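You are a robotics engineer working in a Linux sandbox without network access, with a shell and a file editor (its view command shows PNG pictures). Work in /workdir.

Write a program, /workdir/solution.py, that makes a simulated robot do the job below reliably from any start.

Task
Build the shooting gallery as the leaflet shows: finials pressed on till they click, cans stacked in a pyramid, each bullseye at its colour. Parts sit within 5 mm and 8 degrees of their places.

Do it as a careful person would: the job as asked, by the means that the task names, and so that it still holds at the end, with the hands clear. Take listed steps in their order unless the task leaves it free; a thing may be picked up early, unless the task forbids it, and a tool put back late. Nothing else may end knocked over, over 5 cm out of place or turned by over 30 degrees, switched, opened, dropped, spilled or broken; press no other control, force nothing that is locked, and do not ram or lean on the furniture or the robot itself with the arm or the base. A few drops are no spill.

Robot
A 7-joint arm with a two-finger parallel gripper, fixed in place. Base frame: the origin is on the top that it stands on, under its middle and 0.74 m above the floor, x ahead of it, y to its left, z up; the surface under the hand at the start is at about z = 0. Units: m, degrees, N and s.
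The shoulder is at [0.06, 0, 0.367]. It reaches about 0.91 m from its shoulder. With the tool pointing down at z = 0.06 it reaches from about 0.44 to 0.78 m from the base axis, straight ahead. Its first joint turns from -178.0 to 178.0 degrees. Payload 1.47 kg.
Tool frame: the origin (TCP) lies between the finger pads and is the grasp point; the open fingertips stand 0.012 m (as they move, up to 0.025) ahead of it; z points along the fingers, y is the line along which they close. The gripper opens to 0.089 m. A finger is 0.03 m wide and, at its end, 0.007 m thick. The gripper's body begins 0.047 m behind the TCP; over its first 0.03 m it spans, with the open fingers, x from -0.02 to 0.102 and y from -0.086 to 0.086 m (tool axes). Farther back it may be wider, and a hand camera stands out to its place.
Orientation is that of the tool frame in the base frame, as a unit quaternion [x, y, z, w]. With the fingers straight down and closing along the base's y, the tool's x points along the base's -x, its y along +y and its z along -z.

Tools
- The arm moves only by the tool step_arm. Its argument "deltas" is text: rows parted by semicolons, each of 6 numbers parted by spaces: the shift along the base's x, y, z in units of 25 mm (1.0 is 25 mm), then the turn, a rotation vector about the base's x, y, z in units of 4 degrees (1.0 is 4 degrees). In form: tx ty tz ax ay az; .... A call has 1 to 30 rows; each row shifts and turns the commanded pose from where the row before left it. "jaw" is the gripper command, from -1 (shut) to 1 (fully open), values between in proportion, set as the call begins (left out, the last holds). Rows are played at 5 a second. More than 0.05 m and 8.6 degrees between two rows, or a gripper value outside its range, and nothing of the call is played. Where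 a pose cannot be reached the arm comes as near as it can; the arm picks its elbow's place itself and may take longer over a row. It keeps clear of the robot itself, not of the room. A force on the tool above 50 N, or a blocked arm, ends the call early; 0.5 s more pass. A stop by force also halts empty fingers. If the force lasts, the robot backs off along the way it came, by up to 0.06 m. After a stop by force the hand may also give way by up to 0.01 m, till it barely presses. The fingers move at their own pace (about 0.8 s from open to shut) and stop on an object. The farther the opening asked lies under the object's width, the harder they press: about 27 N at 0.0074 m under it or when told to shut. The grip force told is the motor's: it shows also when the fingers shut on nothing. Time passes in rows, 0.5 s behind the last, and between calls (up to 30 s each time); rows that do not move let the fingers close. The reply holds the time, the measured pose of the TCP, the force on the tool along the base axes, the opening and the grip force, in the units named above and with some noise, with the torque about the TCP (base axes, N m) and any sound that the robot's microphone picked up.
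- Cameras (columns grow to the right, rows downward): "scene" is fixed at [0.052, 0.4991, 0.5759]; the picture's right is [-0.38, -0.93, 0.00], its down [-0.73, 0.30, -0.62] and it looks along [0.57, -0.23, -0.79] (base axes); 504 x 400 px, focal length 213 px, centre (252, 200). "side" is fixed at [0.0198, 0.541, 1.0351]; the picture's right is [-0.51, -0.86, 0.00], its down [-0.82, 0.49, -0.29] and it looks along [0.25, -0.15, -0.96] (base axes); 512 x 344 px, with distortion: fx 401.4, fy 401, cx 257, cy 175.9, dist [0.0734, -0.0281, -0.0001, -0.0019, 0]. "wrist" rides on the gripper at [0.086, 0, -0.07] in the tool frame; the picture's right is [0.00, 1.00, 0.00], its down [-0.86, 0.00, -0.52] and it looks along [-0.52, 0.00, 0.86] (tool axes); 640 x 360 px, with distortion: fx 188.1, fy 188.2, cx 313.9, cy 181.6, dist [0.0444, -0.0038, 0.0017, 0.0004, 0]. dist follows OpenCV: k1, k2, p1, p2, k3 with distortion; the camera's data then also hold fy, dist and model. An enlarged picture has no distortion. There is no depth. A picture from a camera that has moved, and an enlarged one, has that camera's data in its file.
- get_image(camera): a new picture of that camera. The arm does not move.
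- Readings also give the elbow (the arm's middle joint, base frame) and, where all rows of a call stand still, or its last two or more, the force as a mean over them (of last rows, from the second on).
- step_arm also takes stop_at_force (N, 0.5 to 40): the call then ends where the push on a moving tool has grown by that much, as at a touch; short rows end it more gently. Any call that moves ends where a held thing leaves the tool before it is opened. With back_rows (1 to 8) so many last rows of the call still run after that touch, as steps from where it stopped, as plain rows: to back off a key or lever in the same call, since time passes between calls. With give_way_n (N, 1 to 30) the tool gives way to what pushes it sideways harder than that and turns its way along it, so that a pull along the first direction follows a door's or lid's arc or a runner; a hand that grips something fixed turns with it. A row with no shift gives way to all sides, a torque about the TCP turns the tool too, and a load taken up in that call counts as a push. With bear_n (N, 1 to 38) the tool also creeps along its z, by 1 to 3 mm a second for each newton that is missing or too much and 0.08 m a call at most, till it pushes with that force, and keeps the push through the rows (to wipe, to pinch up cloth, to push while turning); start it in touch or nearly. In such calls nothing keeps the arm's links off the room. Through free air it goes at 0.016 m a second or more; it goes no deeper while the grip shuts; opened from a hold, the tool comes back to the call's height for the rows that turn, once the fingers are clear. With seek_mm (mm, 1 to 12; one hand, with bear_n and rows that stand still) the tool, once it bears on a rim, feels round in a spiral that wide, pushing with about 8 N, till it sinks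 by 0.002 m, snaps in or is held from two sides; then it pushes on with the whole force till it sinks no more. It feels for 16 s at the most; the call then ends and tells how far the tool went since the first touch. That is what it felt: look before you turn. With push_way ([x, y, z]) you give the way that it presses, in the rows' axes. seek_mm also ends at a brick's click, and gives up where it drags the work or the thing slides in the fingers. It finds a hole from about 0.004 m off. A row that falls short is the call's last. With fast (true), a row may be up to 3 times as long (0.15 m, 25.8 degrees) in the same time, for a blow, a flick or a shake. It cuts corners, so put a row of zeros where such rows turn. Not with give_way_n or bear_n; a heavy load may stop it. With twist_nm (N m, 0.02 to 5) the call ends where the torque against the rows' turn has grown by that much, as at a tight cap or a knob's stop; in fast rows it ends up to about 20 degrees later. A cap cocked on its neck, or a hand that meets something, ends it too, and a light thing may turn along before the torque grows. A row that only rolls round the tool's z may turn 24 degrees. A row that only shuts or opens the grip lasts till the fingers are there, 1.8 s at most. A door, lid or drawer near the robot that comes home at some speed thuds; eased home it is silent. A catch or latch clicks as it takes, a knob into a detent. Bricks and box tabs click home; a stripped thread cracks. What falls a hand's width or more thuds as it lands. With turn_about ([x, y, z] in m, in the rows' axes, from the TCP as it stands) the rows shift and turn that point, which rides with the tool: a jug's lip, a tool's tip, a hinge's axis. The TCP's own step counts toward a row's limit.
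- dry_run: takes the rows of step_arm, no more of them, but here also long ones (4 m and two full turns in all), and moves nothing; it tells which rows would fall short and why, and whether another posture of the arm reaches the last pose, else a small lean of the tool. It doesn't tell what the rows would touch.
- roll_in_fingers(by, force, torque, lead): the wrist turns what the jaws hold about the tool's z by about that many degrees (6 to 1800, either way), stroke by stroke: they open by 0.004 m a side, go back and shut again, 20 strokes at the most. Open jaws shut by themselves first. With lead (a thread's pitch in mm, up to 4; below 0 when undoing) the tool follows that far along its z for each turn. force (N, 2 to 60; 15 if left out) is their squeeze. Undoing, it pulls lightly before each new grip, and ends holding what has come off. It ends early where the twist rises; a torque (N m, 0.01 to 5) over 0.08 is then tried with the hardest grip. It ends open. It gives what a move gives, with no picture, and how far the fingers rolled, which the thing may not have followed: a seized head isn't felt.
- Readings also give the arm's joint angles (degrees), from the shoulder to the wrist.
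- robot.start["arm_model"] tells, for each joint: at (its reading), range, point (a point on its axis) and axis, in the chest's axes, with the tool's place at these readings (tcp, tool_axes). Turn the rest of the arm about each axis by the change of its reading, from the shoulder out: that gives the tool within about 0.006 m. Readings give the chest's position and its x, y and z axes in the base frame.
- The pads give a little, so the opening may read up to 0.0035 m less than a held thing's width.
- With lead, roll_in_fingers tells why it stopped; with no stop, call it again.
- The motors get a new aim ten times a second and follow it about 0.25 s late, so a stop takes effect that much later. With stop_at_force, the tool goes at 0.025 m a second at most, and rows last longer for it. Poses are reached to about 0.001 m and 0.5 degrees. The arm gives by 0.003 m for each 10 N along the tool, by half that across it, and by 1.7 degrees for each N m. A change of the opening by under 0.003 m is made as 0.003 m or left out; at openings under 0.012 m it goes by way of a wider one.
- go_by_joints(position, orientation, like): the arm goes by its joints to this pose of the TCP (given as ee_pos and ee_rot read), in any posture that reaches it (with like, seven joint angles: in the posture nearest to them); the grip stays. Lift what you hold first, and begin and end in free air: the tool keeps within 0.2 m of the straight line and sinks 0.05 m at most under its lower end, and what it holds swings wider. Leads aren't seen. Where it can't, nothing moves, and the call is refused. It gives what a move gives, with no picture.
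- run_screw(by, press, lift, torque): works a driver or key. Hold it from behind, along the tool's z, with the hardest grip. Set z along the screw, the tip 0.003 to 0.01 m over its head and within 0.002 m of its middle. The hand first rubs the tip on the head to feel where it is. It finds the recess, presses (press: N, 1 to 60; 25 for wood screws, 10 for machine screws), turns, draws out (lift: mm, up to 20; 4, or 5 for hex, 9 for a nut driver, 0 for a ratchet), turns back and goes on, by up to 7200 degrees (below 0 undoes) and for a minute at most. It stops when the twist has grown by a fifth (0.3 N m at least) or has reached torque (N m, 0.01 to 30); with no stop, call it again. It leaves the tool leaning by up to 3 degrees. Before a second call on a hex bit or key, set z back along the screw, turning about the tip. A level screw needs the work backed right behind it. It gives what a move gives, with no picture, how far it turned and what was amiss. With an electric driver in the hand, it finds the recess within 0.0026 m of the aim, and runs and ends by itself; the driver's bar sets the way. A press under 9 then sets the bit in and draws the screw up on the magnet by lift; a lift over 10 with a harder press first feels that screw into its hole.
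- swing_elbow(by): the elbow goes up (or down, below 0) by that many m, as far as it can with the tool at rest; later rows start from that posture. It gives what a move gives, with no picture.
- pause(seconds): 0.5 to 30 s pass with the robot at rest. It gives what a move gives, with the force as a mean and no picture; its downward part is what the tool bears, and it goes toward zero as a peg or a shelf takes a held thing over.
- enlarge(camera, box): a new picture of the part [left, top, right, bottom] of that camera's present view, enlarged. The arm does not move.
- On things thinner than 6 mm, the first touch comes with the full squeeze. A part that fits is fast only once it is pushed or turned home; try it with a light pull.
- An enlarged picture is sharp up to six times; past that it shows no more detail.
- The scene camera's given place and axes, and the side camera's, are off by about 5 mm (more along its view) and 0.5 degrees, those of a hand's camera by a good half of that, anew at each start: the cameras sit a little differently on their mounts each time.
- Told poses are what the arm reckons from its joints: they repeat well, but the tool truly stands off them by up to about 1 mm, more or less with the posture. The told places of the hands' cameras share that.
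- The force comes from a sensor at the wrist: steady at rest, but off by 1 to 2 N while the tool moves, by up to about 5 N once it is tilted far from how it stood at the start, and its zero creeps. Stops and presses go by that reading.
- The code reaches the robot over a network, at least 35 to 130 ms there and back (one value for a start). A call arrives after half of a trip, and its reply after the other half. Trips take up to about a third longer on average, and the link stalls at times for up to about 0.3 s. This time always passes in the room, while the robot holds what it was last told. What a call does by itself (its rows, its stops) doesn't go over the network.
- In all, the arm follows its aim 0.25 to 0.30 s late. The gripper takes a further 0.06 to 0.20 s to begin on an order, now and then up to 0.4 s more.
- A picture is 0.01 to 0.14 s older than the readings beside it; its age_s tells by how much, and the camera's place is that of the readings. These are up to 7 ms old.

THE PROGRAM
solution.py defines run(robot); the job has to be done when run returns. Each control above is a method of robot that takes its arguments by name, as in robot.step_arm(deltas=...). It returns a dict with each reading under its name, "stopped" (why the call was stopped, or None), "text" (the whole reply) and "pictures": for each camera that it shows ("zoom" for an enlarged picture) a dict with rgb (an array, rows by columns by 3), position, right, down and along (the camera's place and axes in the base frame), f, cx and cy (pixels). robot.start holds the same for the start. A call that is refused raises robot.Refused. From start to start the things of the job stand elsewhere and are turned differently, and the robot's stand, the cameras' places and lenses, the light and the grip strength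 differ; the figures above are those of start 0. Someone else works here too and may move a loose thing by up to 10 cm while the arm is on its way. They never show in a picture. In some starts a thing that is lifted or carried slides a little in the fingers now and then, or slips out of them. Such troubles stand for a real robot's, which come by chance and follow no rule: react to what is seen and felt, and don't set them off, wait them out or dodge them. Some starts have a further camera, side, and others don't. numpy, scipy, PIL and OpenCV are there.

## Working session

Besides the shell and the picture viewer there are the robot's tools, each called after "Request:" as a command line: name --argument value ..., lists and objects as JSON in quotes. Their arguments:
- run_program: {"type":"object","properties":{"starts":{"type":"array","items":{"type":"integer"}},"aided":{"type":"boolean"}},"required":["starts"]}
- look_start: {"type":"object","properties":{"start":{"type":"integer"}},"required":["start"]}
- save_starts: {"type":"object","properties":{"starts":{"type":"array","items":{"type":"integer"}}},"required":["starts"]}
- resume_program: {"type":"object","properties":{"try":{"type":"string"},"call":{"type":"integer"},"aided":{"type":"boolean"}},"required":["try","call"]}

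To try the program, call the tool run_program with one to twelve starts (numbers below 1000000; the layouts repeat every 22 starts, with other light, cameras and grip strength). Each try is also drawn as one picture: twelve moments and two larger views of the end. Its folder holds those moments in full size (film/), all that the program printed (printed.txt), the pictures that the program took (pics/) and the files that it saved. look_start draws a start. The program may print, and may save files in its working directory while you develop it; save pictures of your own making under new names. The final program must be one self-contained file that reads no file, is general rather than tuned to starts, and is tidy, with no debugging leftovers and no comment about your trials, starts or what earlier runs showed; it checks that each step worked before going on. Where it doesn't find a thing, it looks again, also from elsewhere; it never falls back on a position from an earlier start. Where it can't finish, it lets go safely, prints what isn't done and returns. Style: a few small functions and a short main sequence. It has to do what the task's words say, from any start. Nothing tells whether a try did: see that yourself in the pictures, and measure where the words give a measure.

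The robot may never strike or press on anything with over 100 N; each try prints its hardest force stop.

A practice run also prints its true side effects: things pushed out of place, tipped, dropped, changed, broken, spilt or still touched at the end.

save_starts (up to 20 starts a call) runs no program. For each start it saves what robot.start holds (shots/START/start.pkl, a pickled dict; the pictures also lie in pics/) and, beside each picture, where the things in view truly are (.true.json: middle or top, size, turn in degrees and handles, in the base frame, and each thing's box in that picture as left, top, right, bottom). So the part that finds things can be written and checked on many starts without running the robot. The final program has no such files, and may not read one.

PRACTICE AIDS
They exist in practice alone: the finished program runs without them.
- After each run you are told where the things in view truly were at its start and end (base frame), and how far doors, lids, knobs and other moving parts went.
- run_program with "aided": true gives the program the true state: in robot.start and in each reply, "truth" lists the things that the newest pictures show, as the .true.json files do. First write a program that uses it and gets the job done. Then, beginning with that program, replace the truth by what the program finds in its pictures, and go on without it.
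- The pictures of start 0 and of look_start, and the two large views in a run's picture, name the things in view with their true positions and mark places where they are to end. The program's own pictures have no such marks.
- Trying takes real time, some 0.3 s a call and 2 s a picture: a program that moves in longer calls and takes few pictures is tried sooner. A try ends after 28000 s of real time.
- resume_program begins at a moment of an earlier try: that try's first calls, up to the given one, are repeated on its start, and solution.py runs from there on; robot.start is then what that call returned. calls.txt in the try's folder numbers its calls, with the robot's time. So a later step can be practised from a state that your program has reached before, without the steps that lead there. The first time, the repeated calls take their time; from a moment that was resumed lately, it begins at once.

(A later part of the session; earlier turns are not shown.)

View /workdir/v/a.png

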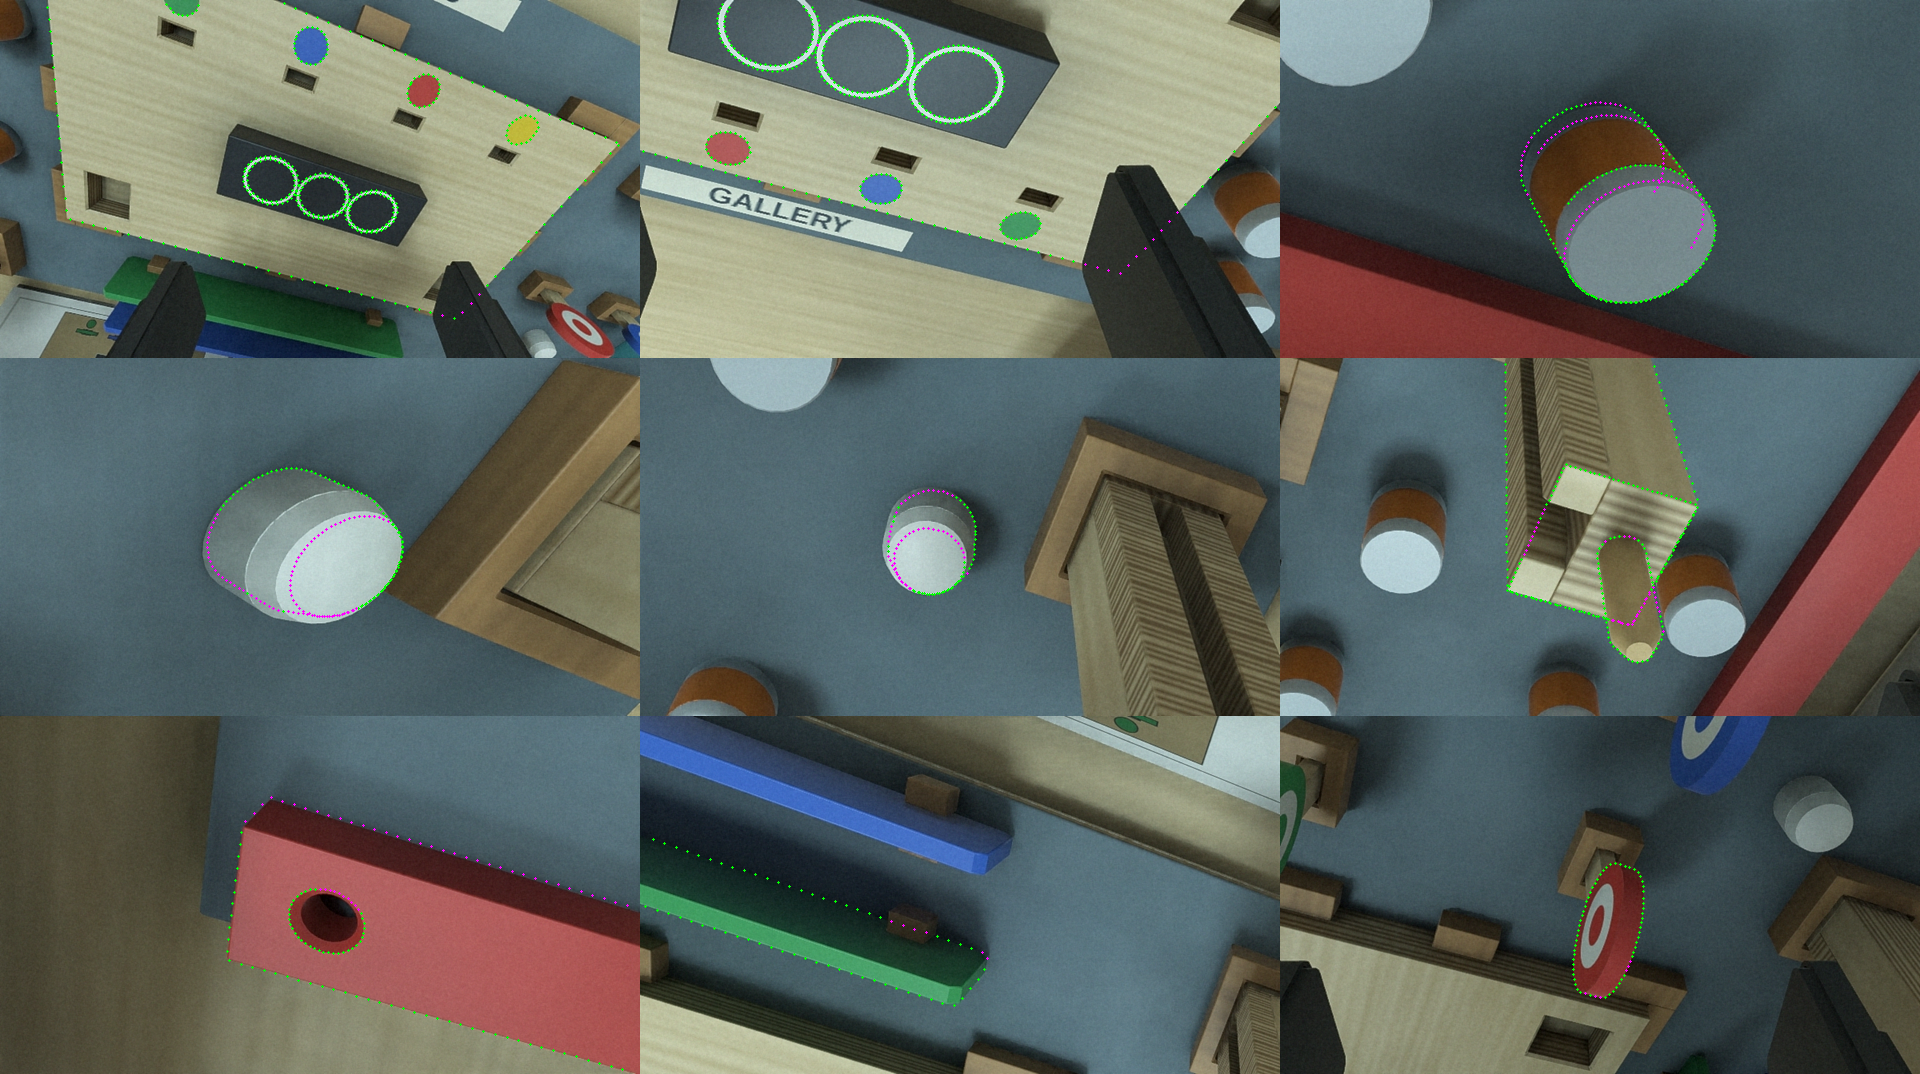

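```bash
cd /workdir; ls; ls runs shots src; cat src/a_geometry.py
```

```text
ba.py
cal0.npy
geo.py
lib0.py
mont.py
pics
pk.py
runs
shots
solution.py
src
start0
t.py
tr.py
v
runs:
002_start1
003_start0
004_start0
005_start0
006_start0

shots:
0
1
10
11
12
13
14
15
16
17
18
19
2
3
4
5
6
7
8
9

src:
a_geometry.py
c_vision.py
"""Builds the shooting gallery of the leaflet.

Lengths are in mm and angles in degrees; poses are 4x4 matrices.
Kit frame:  origin on the mat under the middle of the base board, x to the right, y to the back.
Part frame: origin in the middle of the part's underside, z up.
Hand frame: origin between the shut fingertips, x toward the camera, y along the jaws, z toward the wrist.
"""
from dataclasses import dataclass
from functools import lru_cache
from itertools import product

import cv2
import numpy as np
from numpy.linalg import inv, norm
from scipy.ndimage import grey_dilation, map_coordinates, maximum_filter
from scipy.optimize import least_squares
from scipy.spatial.transform import Rotation


class Trouble(Exception):
    """A step did not work."""


# ---------------------------------------------------------------- poses and solids

def at(x=0.0, y=0.0, z=0.0):
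    pose = np.eye(4)
    pose[:3, 3] = x, y, z
    return pose


def motion(six):
    """The pose for a shift and a rotation vector."""
    pose = at(*six[:3])
    pose[:3, :3] = Rotation.from_rotvec(np.array(six[3:], float), degrees=True).as_matrix()
    return pose


def turn(x=0.0, y=0.0, z=0.0):
    return motion([0, 0, 0, x, y, z])


def difference(start, end):
    """The shift and the rotation vector from one pose to another, along the outer axes."""
    rotation = Rotation.from_matrix(end[:3, :3] @ start[:3, :3].T)
    return np.r_[end[:3, 3] - start[:3, 3], rotation.as_rotvec(degrees=True)]


def moved(pose, six):
    """The pose shifted, and turned about its own origin, along the outer axes."""
    return at(*pose[:3, 3]) @ motion(six) @ at(*-pose[:3, 3]) @ pose


def apply(pose, points):
    return np.asarray(points, float) @ pose[:3, :3].T + pose[:3, 3]


def heading(vector):
    return np.degrees(np.arctan2(vector[1], vector[0]))


def tilt(pose):
    return np.degrees(np.arccos(np.clip(pose[2, 2], -1, 1)))


def wrap(angle):
    return (angle + 180) % 360 - 180


def corners(xs, ys, zs):
    return np.array(list(product(xs, ys, zs)), float)


def ring(radius, z, x=0.0, y=0.0):
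    angles = np.linspace(0, 2 * np.pi, 64, endpoint=False)
    return np.c_[x + radius * np.cos(angles), y + radius * np.sin(angles), np.full(64, float(z))]


@dataclass(eq=False)
class Solid:
    """A box, or a cylinder along its z."""
    pose: np.ndarray
    half: np.ndarray
    round: bool = False

    def put(self, pose):
        return Solid(pose @ self.pose, self.half, self.round)

    def distance(self, points):
        local = np.abs((points - self.pose[:3, 3]) @ self.pose[:3, :3])
        if self.round:
            out = np.stack([np.hypot(local[..., 0], local[..., 1]), local[..., 2]], -1) - self.half[1:]
        else:
            out = local - self.half
        return norm(np.maximum(out, 0), axis=-1) + np.minimum(out.max(-1), 0)

    def hides(self, eye, points):
        back = inv(self.pose)
        origin = apply(back, eye)
        rays = apply(back, points) - origin + 1e-9
        ends = np.stack([(-self.half - origin) / rays, (self.half - origin) / rays])
        enter, leave = ends.min(0).max(-1), ends.max(0).min(-1)
        return (enter < leave) & (enter < 1) & (leave > 0)

    def skin(self, spacing):
        """Points on the surface."""
        grid = corners(*(np.linspace(-1, 1, int(np.ceil(2 * h / spacing)) + 1) for h in self.half))
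        grid = grid[np.abs(grid).max(1) == 1]
        if self.round:
            grid[:, :2] *= np.abs(grid[:, :2]).max(1)[:, None] / (norm(grid[:, :2], axis=1)[:, None] + 1e-9)
        return apply(self.pose, grid * self.half)


def box(xs, ys, zs):
    limits = np.array([xs, ys, zs], float)
    return Solid(at(*limits.mean(1)), np.abs(limits[:, 1] - limits[:, 0]) / 2)


def cylinder(radius, zs, x=0.0, y=0.0):
    return Solid(at(x, y, np.mean(zs)), np.array([radius, radius, (zs[1] - zs[0]) / 2]), True)


def span(half, middle=0.0):
    return middle - half, middle + half
```

```bash
cd /workdir; cat src/c_vision.py; cat t.py; cat geo.py; cat pk.py; cat lib0.py
```

```text
# ---------------------------------------------------------------- pictures

TONES = np.array([[1 / 3, 1, 0.5], [1 / 3, -1, 0.5], [1 / 3, 0, -1]], np.float32)


def tones(rgb):
    """Brightness, and redness and yellowness as shares of it."""
    values = np.asarray(rgb, np.float32) @ TONES
    values[..., 1:] /= values[..., :1] + 10
    return values


def told_camera(picture):
    pose = at(*1000 * np.asarray(picture["position"]))
    axes = np.column_stack([picture["right"], picture["down"], picture["along"]])
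    pose[:3, :3] = Rotation.from_matrix(axes).as_matrix()
    return pose


class View:
    """A picture, the pose of its camera, and the solids that may block the sight."""

    def __init__(self, picture, camera, hand=None, blockers=()):
        self.picture, self.camera, self.hand, self.blockers = picture, camera, hand, list(blockers)
        self.size = np.array(picture["rgb"].shape[1::-1])
        self.tones = tones(cv2.GaussianBlur(picture["rgb"].astype(np.float32), (0, 0), 1.0))

    def project(self, points, camera=None):
        lens = self.picture
        local = apply(inv(self.camera if camera is None else camera), points)
        x, y = np.moveaxis(np.clip(local[..., :2] / np.maximum(local[..., 2:], 1), -3, 3), -1, 0)
        k1, k2, p1, p2, _ = lens.get("dist", np.zeros(5))
        r = x * x + y * y
        gain = 1 + k1 * r + k2 * r * r
        x, y = x * gain + 2 * p1 * x * y + p2 * (r + 2 * x * x), y * gain + 2 * p2 * x * y + p1 * (r + 2 * y * y)
        return np.stack([lens["cx"] + lens["f"] * x - 0.5, lens["cy"] + lens.get("fy", lens["f"]) * y - 0.5], -1)

    def scale(self, points):
        """Pixels per mm at these points."""
        return self.picture["f"] / np.maximum(apply(inv(self.camera), points)[..., 2], 1)

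    def sees(self, points):
        pixels = self.project(points)
        seen = ((pixels > 3) & (pixels < self.size - 4)).all(-1)
        for solid in self.blockers:
            seen &= ~solid.hides(self.camera[:3, 3], points)
        return seen

    def sample(self, pixels):
        where = [pixels[..., 1], pixels[..., 0]]
        return np.stack([map_coordinates(self.tones[..., i], where, order=1, mode="nearest") for i in range(3)], -1)


def level_grid(xs, ys, z, step):
    x, y = np.meshgrid(np.arange(*xs, step), np.arange(*ys, step))
    return np.stack([x, y, np.full(x.shape, z)], -1).astype(float)


# ---------------------------------------------------------------- fitting outlines to pictures

@dataclass
class Shape:
    """The hull of some points, and the kind of edge it shows: bright, dark, colour or any."""
    points: np.ndarray
    edge: str
    only: object = None


@dataclass
class Marks:
    """Points of an outline, their outward directions in a view, and the edge strength along those."""
    view: View
    points: np.ndarray
    pixels: np.ndarray
    normals: np.ndarray
    strength: np.ndarray
    scale: float


def outline(view, shape, pose):
    """Visible points on the shape's outline, and the outward direction at each in the picture."""
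    pixels = view.project(apply(pose, shape.points))
    hull = cv2.convexHull(pixels.astype(np.float32), returnPoints=False)[:, 0]
    hull = np.r_[hull, hull[0]]
    sides = np.diff(pixels[hull], axis=0)
    way = np.r_[0, np.cumsum(norm(sides, axis=1))]
    stations = np.arange(2, way[-1], np.clip(way[-1] / 120, 5, 12))
    side = np.searchsorted(way, stations) - 1
    first, last = shape.points[hull[side]], shape.points[hull[side + 1]]
    share = (stations - way[side]) / np.diff(way)[side]
    near, far = view.scale(apply(pose, first)), view.scale(apply(pose, last))
    points = first + (last - first) * (share * far / (share * far + (1 - share) * near))[:, None]
    normals = sides[side][:, ::-1] * [1, -1] / np.diff(way)[side][:, None]
    keep = view.sees(apply(pose, points))
    if shape.only is not None:
        keep &= shape.only(points)
    return points[keep], normals[keep]


def edge_strength(view, pixels, normals, reach, edge):
    steps = np.arange(-reach - 1, reach + 2)[None, :, None]
    across = pixels[:, None] + steps * normals[:, None]
    along = 2 * normals[:, None, ::-1] * [1, -1]
    values = sum(view.sample(across + k * along) for k in (-1, 0, 1)) / 3
    change = values[:, :-2] - values[:, 2:]
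    light = change[..., 0] / (cv2.blur(values[..., 0], (9, 1))[:, 1:-1] + 10)
    colour = norm(change[..., 1:], axis=-1)
    return {"bright": light.clip(0), "dark": (-light).clip(0), "colour": colour,
            "any": np.hypot(light, colour)}[edge]


def gather(views, shapes, pose, reach):
    marks = []
    for view, shape in product(views, shapes):
        points, normals = outline(view, shape, pose)
        if len(points):
            placed = apply(pose, points)
            pixels, scale = view.project(placed), float(np.median(view.scale(placed)))
            strength = edge_strength(view, pixels, normals, int(np.clip(reach * scale, 3, 200)), shape.edge)
            marks.append(Marks(view, points, pixels, normals, strength, scale))
    return marks


def sensitivity(mark, pose, frame):
    """How far each mark moves outward, in pixels, for each of the six motions of the frame."""
    local = inv(frame) @ pose
    shifted = [mark.view.project(apply(frame @ motion(step) @ local, mark.points)) for step in np.eye(6) * 0.05]
    return ((np.array(shifted) - mark.pixels) * mark.normals).sum(-1).T / 0.05


def nearest_edges(mark):
    """The strongest edge at each mark, in pixels outward, and whether it is distinct."""
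    rows, reach = np.arange(len(mark.points)), mark.strength.shape[1] // 2
    best = mark.strength[:, 1:-1].argmax(1) + 1
    before, peak, after = (mark.strength[rows, best + k] for k in (-1, 0, 1))
    fine = np.clip((after - before) / (2 * np.maximum(2 * peak - before - after, 1e-6)), -1, 1)
    return best - reach + fine, (peak > 0.035) & (peak >= before) & (peak >= after)


def search_step(marks, slopes, offset, spread, blur, random):
    """The best of many random motions, judged on edges that are blurred by so many mm."""
    count = sum(len(m.points) for m in marks)
    weight = sum((s / m.scale).T @ (s / m.scale) for m, s in zip(marks, slopes)) / count
    root = np.linalg.cholesky(inv(weight / (1.6 * blur) ** 2 + np.diag(spread ** -2)))
    tries = np.r_[np.zeros((1, 6)), random.uniform(-2, 2, (1500, 6)) @ root.T]
    score = -0.008 * (((offset + tries) / spread) ** 2).sum(1)
    for mark, slope in zip(marks, slopes):
        width, reach = max(blur * mark.scale, 1.5), mark.strength.shape[1] // 2
        bump = -0.5 * (np.arange(-int(1.5 * width), int(1.5 * width) + 1)[None] / width) ** 2
        merit = grey_dilation(mark.strength / (mark.strength + 0.08), structure=bump, mode="constant")
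        index = np.clip(np.rint(tries @ slope.T).astype(int) + reach, 0, 2 * reach)
        score += merit[np.arange(len(slope)), index].sum(1) / count
    return tries[score.argmax()]


def polish_step(marks, slopes, offset, spread):
    """A robust least-squares motion, and the share of marks that lie on an edge."""
    found = [nearest_edges(mark) for mark in marks]
    units = [np.hypot(0.12 * mark.scale, 0.5) for mark in marks]
    slope = np.concatenate([s / unit for s, unit in zip(slopes, units)])
    gap = np.concatenate([shift / unit for (shift, _), unit in zip(found, units)])
    distinct = np.concatenate([flag for _, flag in found])
    step = np.zeros(6)
    for _ in range(6):
        weight = 0.2 * distinct / (1 + ((gap - slope @ step) / 2) ** 2) ** 2
        step = np.linalg.solve((slope.T * weight) @ slope + np.diag(spread ** -2),
                               (slope.T * weight) @ gap - offset / spread ** 2)
    return step, np.mean(distinct & (np.abs(gap - slope @ step) < 2.5))


def fit(views, shapes, pose, spread, frame=None):
    """Moves the shapes from a guessed pose onto the edges in the views.

    spread tells how far off the guess may be, along and about the axes of the frame.
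    Returns the pose and the share of the visible outline that was found.
    """
    spread, offset = np.maximum(np.array(spread, float), 1e-3), np.zeros(6)
    frame = pose if frame is None else frame
    local, random, quality = inv(frame) @ pose, np.random.default_rng(0), 0.0
    widest = max(spread[:3].max() / 1.6, 1.0)
    for blur in [*np.geomspace(widest, 0.3, 5), 0, 0, 0]:
        marks = gather(views, shapes, frame @ local, max(6 * blur, 0.8))
        if sum(len(m.points) for m in marks) < 12:
            return pose, 0.0
        slopes = [sensitivity(mark, frame @ local, frame) for mark in marks]
        if blur:
            step = search_step(marks, slopes, offset, spread, blur, random)
        else:
            step, quality = polish_step(marks, slopes, offset, spread)
        frame, offset = frame @ motion(step), offset + step
    return frame @ local, quality


exec(open('src/a_geometry.py').read()); exec(open('src/c_vision.py').read())
from pk import L,mont
import time
np.set_printoptions(precision=2,suppress=True,linewidth=150)
D='/workdir/runs/005_start0'
c0=np.load('cal0.npy')
KIT=at(287,395+1,11+3.1)@turn(z=-90)
def V(n,d=D):
    p=L(n,d); return View(p,inv(KIT)@told_camera(p)@motion(c0))
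def draw(v,shapes,pose):
    im=v.picture['rgb'].copy()
    for m in gather([v],shapes,pose,0.8):
        s,ok=nearest_edges(m)
        for u,a,o in zip(m.pixels,s,ok): cv2.circle(im,tuple(np.rint(u).astype(int).tolist()),1,(0,255,0) if o and abs(a)<2.5*np.hypot(.12*m.scale,.5) else (255,0,255),-1)
    return im
board=[Shape(ring(8,18,x,-68),'colour') for x in (-90,-30,30,90)]+[Shape(ring(r,36,x,-2),e) for x in (-29,0,29) for r,e in((12.5,'dark'),(14.5,'bright'))]+[Shape(corners(span(145),span(80),[18]),'any')]
can=[Shape(ring(12.5,28),'bright'),Shape(np.r_[ring(12.5,0),ring(12.5,28)],'any'),Shape(ring(12.5,23),'colour',lambda p:p[:,0]<0),Shape(ring(12.5,5),'colour',lambda p:p[:,0]<0)]
fin=[Shape(ring(8,19),'bright'),Shape(np.r_[ring(10,0),ring(10,12),ring(8,19)],'any')]
post=[Shape(corners(span(12),span(14),[0,125]),'any'),Shape(corners(span(12),span(14),[125]),'any'),Shape(np.r_[ring(4.2,125,4),ring(4.2,145,4),ring(2.2,149,4)],'any')]
beam=[Shape(corners(span(140),span(14),[0,12]),'colour')]+[Shape(ring(6.5,12,x),'dark') for x in(-124,124)]
slat=[Shape(np.r_[corners(span(114.5),span(3),[2,34]),corners(span(112.5),span(3),[0,36])],'colour')]
eye=[Shape(apply(at(z=43)@turn(x=90),np.r_[ring(20,-3),ring(20,3)]),'colour')]
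ims=[]
for n,sh,P,sp in [('c270_all',board,at(3,-2,2)@turn(z=1),[3,3,3,.5,.5,1]),('c90_dr',board,at(3,-2,2)@turn(z=1),[3,3,3,.5,.5,1]),('b1_can',can,at(288,58),[3,3,0,0,0,0]),('b1_fin',fin,at(225,93),[3,3,0,0,0,0]),('p1_fin',fin,at(225,93),[3,3,0,0,0,0]),('p2_top',post,at(212,134),[3,3,0,0,0,2]),('b1_near',beam,at(332,28)@turn(z=90),[3,3,0,0,0,1]),('p2_slat',slat,at(3,121),[3,3,0,0,0,1]),('e1',eye,at(-200,33),[3,3,0,0,0,3])]:
    v=V(n); t=time.time(); P2,q=fit([v],sh,P,sp); print(n,difference(np.eye(4),P2),round(q,2),round(time.time()-t,2)); ims.append(draw(v,sh,P2))
mont(ims,'v/a.png',3)
from pk import *; from lib0 import proj
from scipy.spatial.transform import Rotation as Rot
from scipy.optimize import least_squares
from scipy.ndimage import map_coordinates,gaussian_filter
D='/workdir/runs/005_start0'
def K(X):
    X=np.asarray(X,float); return np.stack([0.41+X[...,1]/1000,0.395-X[...,0]/1000,X[...,2]/1000],-1)
def Kinv(P): return np.stack([(0.395-P[...,1])*1000,(P[...,0]-0.41)*1000,P[...,2]*1000],-1)
def cal(p,c):
    M=np.column_stack([p['right'],p['down'],p['along']]); M2=M@Rot.from_rotvec(np.radians(c[3:6])).as_matrix()
    return dict(p,position=p['position']+M@c[:3]/1000,right=M2[:,0],down=M2[:,1],along=M2[:,2])
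def back(p,uv,z):
    uv=np.asarray(uv,float); d=((uv[...,0]-p['cx'])/p['f'])[...,None]*p['right']+((uv[...,1]-p['cy'])/p['f'])[...,None]*p['down']+p['along']
    return Kinv(p['position']+d*((z/1000-p['position'][2])/d[...,2])[...,None])
def ortho(p,x0,x1,y0,y1,z,s,grid=10,axes=(0,1,2)):
    u,v=np.meshgrid(x0+np.arange((x1-x0)*s)/s,y1-np.arange((y1-y0)*s)/s)
    X=np.zeros(u.shape+(3,)); X[...,axes[0]]=u; X[...,axes[1]]=v; X[...,axes[2]]=z
    m=proj(p,K(X)).astype(np.float32); im=cv2.remap(p['rgb'],m[...,0],m[...,1],cv2.INTER_CUBIC)
    if grid:
        for g in np.arange(np.ceil(x0/grid)*grid,x1,grid):
            x=int(round((g-x0)*s)); im[::3,x]=(255,0,0); cv2.putText(im,'%g'%g,(x+2,im.shape[0]-4),0,0.38,(255,255,0),1)
        for g in np.arange(np.ceil(y0/grid)*grid+grid*(y0%grid==0),y1,grid):
            y=int(round((y1-g)*s)); im[y,::3]=(255,0,0); cv2.putText(im,'%g'%g,(2,y-2),0,0.38,(255,255,0),1)
    return im
c0=np.load('/workdir/cal0.npy')
def C(n,d=D): return cal(L(n,d),c0)
def tri(*a):
    A=np.zeros((3,3)); b=np.zeros(3); rs=[]
    for n,uv in a:
        p=C(n); d=(uv[0]-p['cx'])/p['f']*p['right']+(uv[1]-p['cy'])/p['f']*p['down']+p['along']; d/=np.linalg.norm(d)
        M=np.eye(3)-np.outer(d,d); A+=M; b+=M@p['position']; rs.append((M,p['position']))
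    X=np.linalg.solve(A,b); return Kinv(X).round(2),[round(1000*np.linalg.norm(M@(X-o)),2) for M,o in rs]
import json
def startinfo(s):
    d=pickle.load(open(f'/workdir/shots/{s}/start.pkl','rb'))
    T=[t for f in glob.glob(f'/workdir/shots/{s}/pics/*.true.json') for t in json.load(open(f))['things']]
    g=[t for t in T if t['name']=='green back slat'][0]
    R=Rot.from_rotvec([0,0,np.radians(g['yaw'])]).as_matrix(); o=np.r_[g['centre'][:2],0]-R@[0,.123,0]
    return d,R,o
import pickle,sys,glob,cv2,numpy as np
def L(n,d=None):
    d=d or sorted(glob.glob('/workdir/runs/*'))[-1]
    return pickle.load(open(f'{d}/{n}.pkl','rb'))
def mont(ims,out,cols=3,names=None):
    h=max(i.shape[0] for i in ims); w=max(i.shape[1] for i in ims)
    ims=[np.ascontiguousarray(np.pad(i,((0,h-i.shape[0]),(0,w-i.shape[1]),(0,0)))) for i in ims]
    if names:
        for i,n in zip(ims,names): cv2.putText(i,str(n),(4,16),0,0.55,(255,0,255),2)
    while len(ims)%cols: ims.append(ims[0]*0)
    cv2.imwrite(out,np.vstack([np.hstack(ims[i:i+cols]) for i in range(0,len(ims),cols)])[...,::-1])
if __name__=='__main__':
    mont([L(n)['rgb'] for n in sys.argv[2:]],'/workdir/v/a.png',int(sys.argv[1]),sys.argv[2:])
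import numpy as np, cv2, pickle
from scipy.spatial.transform import Rotation as Rot
def down(yaw):
    a=np.radians(yaw); x=np.array([np.cos(a),np.sin(a),0]); z=np.array([0,0,-1.])
    return np.column_stack([x,np.cross(z,x),z])
def proj(p,X):
    d=np.asarray(X,float)-p['position']; z=d@p['along']
    x,y=d@p['right']/z,d@p['down']/z
    if 'dist' in p:
        k1,k2,p1,p2,k3=p['dist']; r=x*x+y*y; g=1+k1*r+k2*r*r
        x,y=x*g+2*p1*x*y+p2*(r+2*x*x),y*g+p1*(r+2*y*y)+2*p2*x*y
    return np.stack([p['cx']+p['f']*x,p['cy']+p.get('fy',p['f'])*y],-1)
class A:
    def __init__(s,robot):
        s.r=robot; s.last=robot.start; s.p,s.R=s.pose(); s.pics={}; s.w=robot.start['pictures']['wrist']; s.log=open('log.txt','w')
    def pose(s): return np.array(s.last['ee_pos']),Rot.from_quat(s.last['ee_rot']).as_matrix()
    def go(s,p,R=None,step=0.04,**k):
        R=s.R if R is None else R
        d=np.array(p)-s.p; w=Rot.from_matrix(R@s.R.T).as_rotvec(degrees=True)
        n=int(max(1,np.ceil(np.linalg.norm(d)/step),np.ceil(np.linalg.norm(w)/8)))
        row=' '.join('%.5f'%v for v in np.r_[d/n/0.025,w/n/4])
        s.last=s.r.step_arm(deltas=';'.join([row]*n),**k); s.p=np.array(p,float); s.R=R
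        print('go',np.round(p,4),k,'->',s.last['text'].replace('\n',' | '),file=s.log,flush=True)
        return s.last
    def save(s,name,pic):
        pic=dict(pic,ee=s.pose(),opening=s.last['opening'],q=s.last['joint angles']); pickle.dump(pic,open(name+'.pkl','wb'))
    def wcam(s):
        p,R=s.pose(); w=dict(s.w)
        w.update(position=p+R@[0.086,0,-0.07],right=R@[0,1,0],down=R@[-.8564,0,-.5163],along=R@[-.5163,0,.8564]); return w
    def zoomat(s,name,X,k=4,cam='wrist'):
        c=s.wcam() if cam=='wrist' else s.r.start['pictures'][cam]
        H,W=c['rgb'].shape[:2]; u=proj(c,X); h=np.array([W,H])/k/2
        u=np.clip(u,h,np.array([W,H])-h)
        return s.zoom(name,cam,[int(v) for v in np.r_[u-h,u+h]])
    def zoom(s,name,cam,box):
        r=s.r.enlarge(camera=cam,box=box); p=r['pictures']['zoom']; s.save(name,p); return p
    def pic(s,name,cam='wrist'):
        r=s.r.get_image(camera=cam); p=r['pictures'][cam]; s.save(name,p); return p
```

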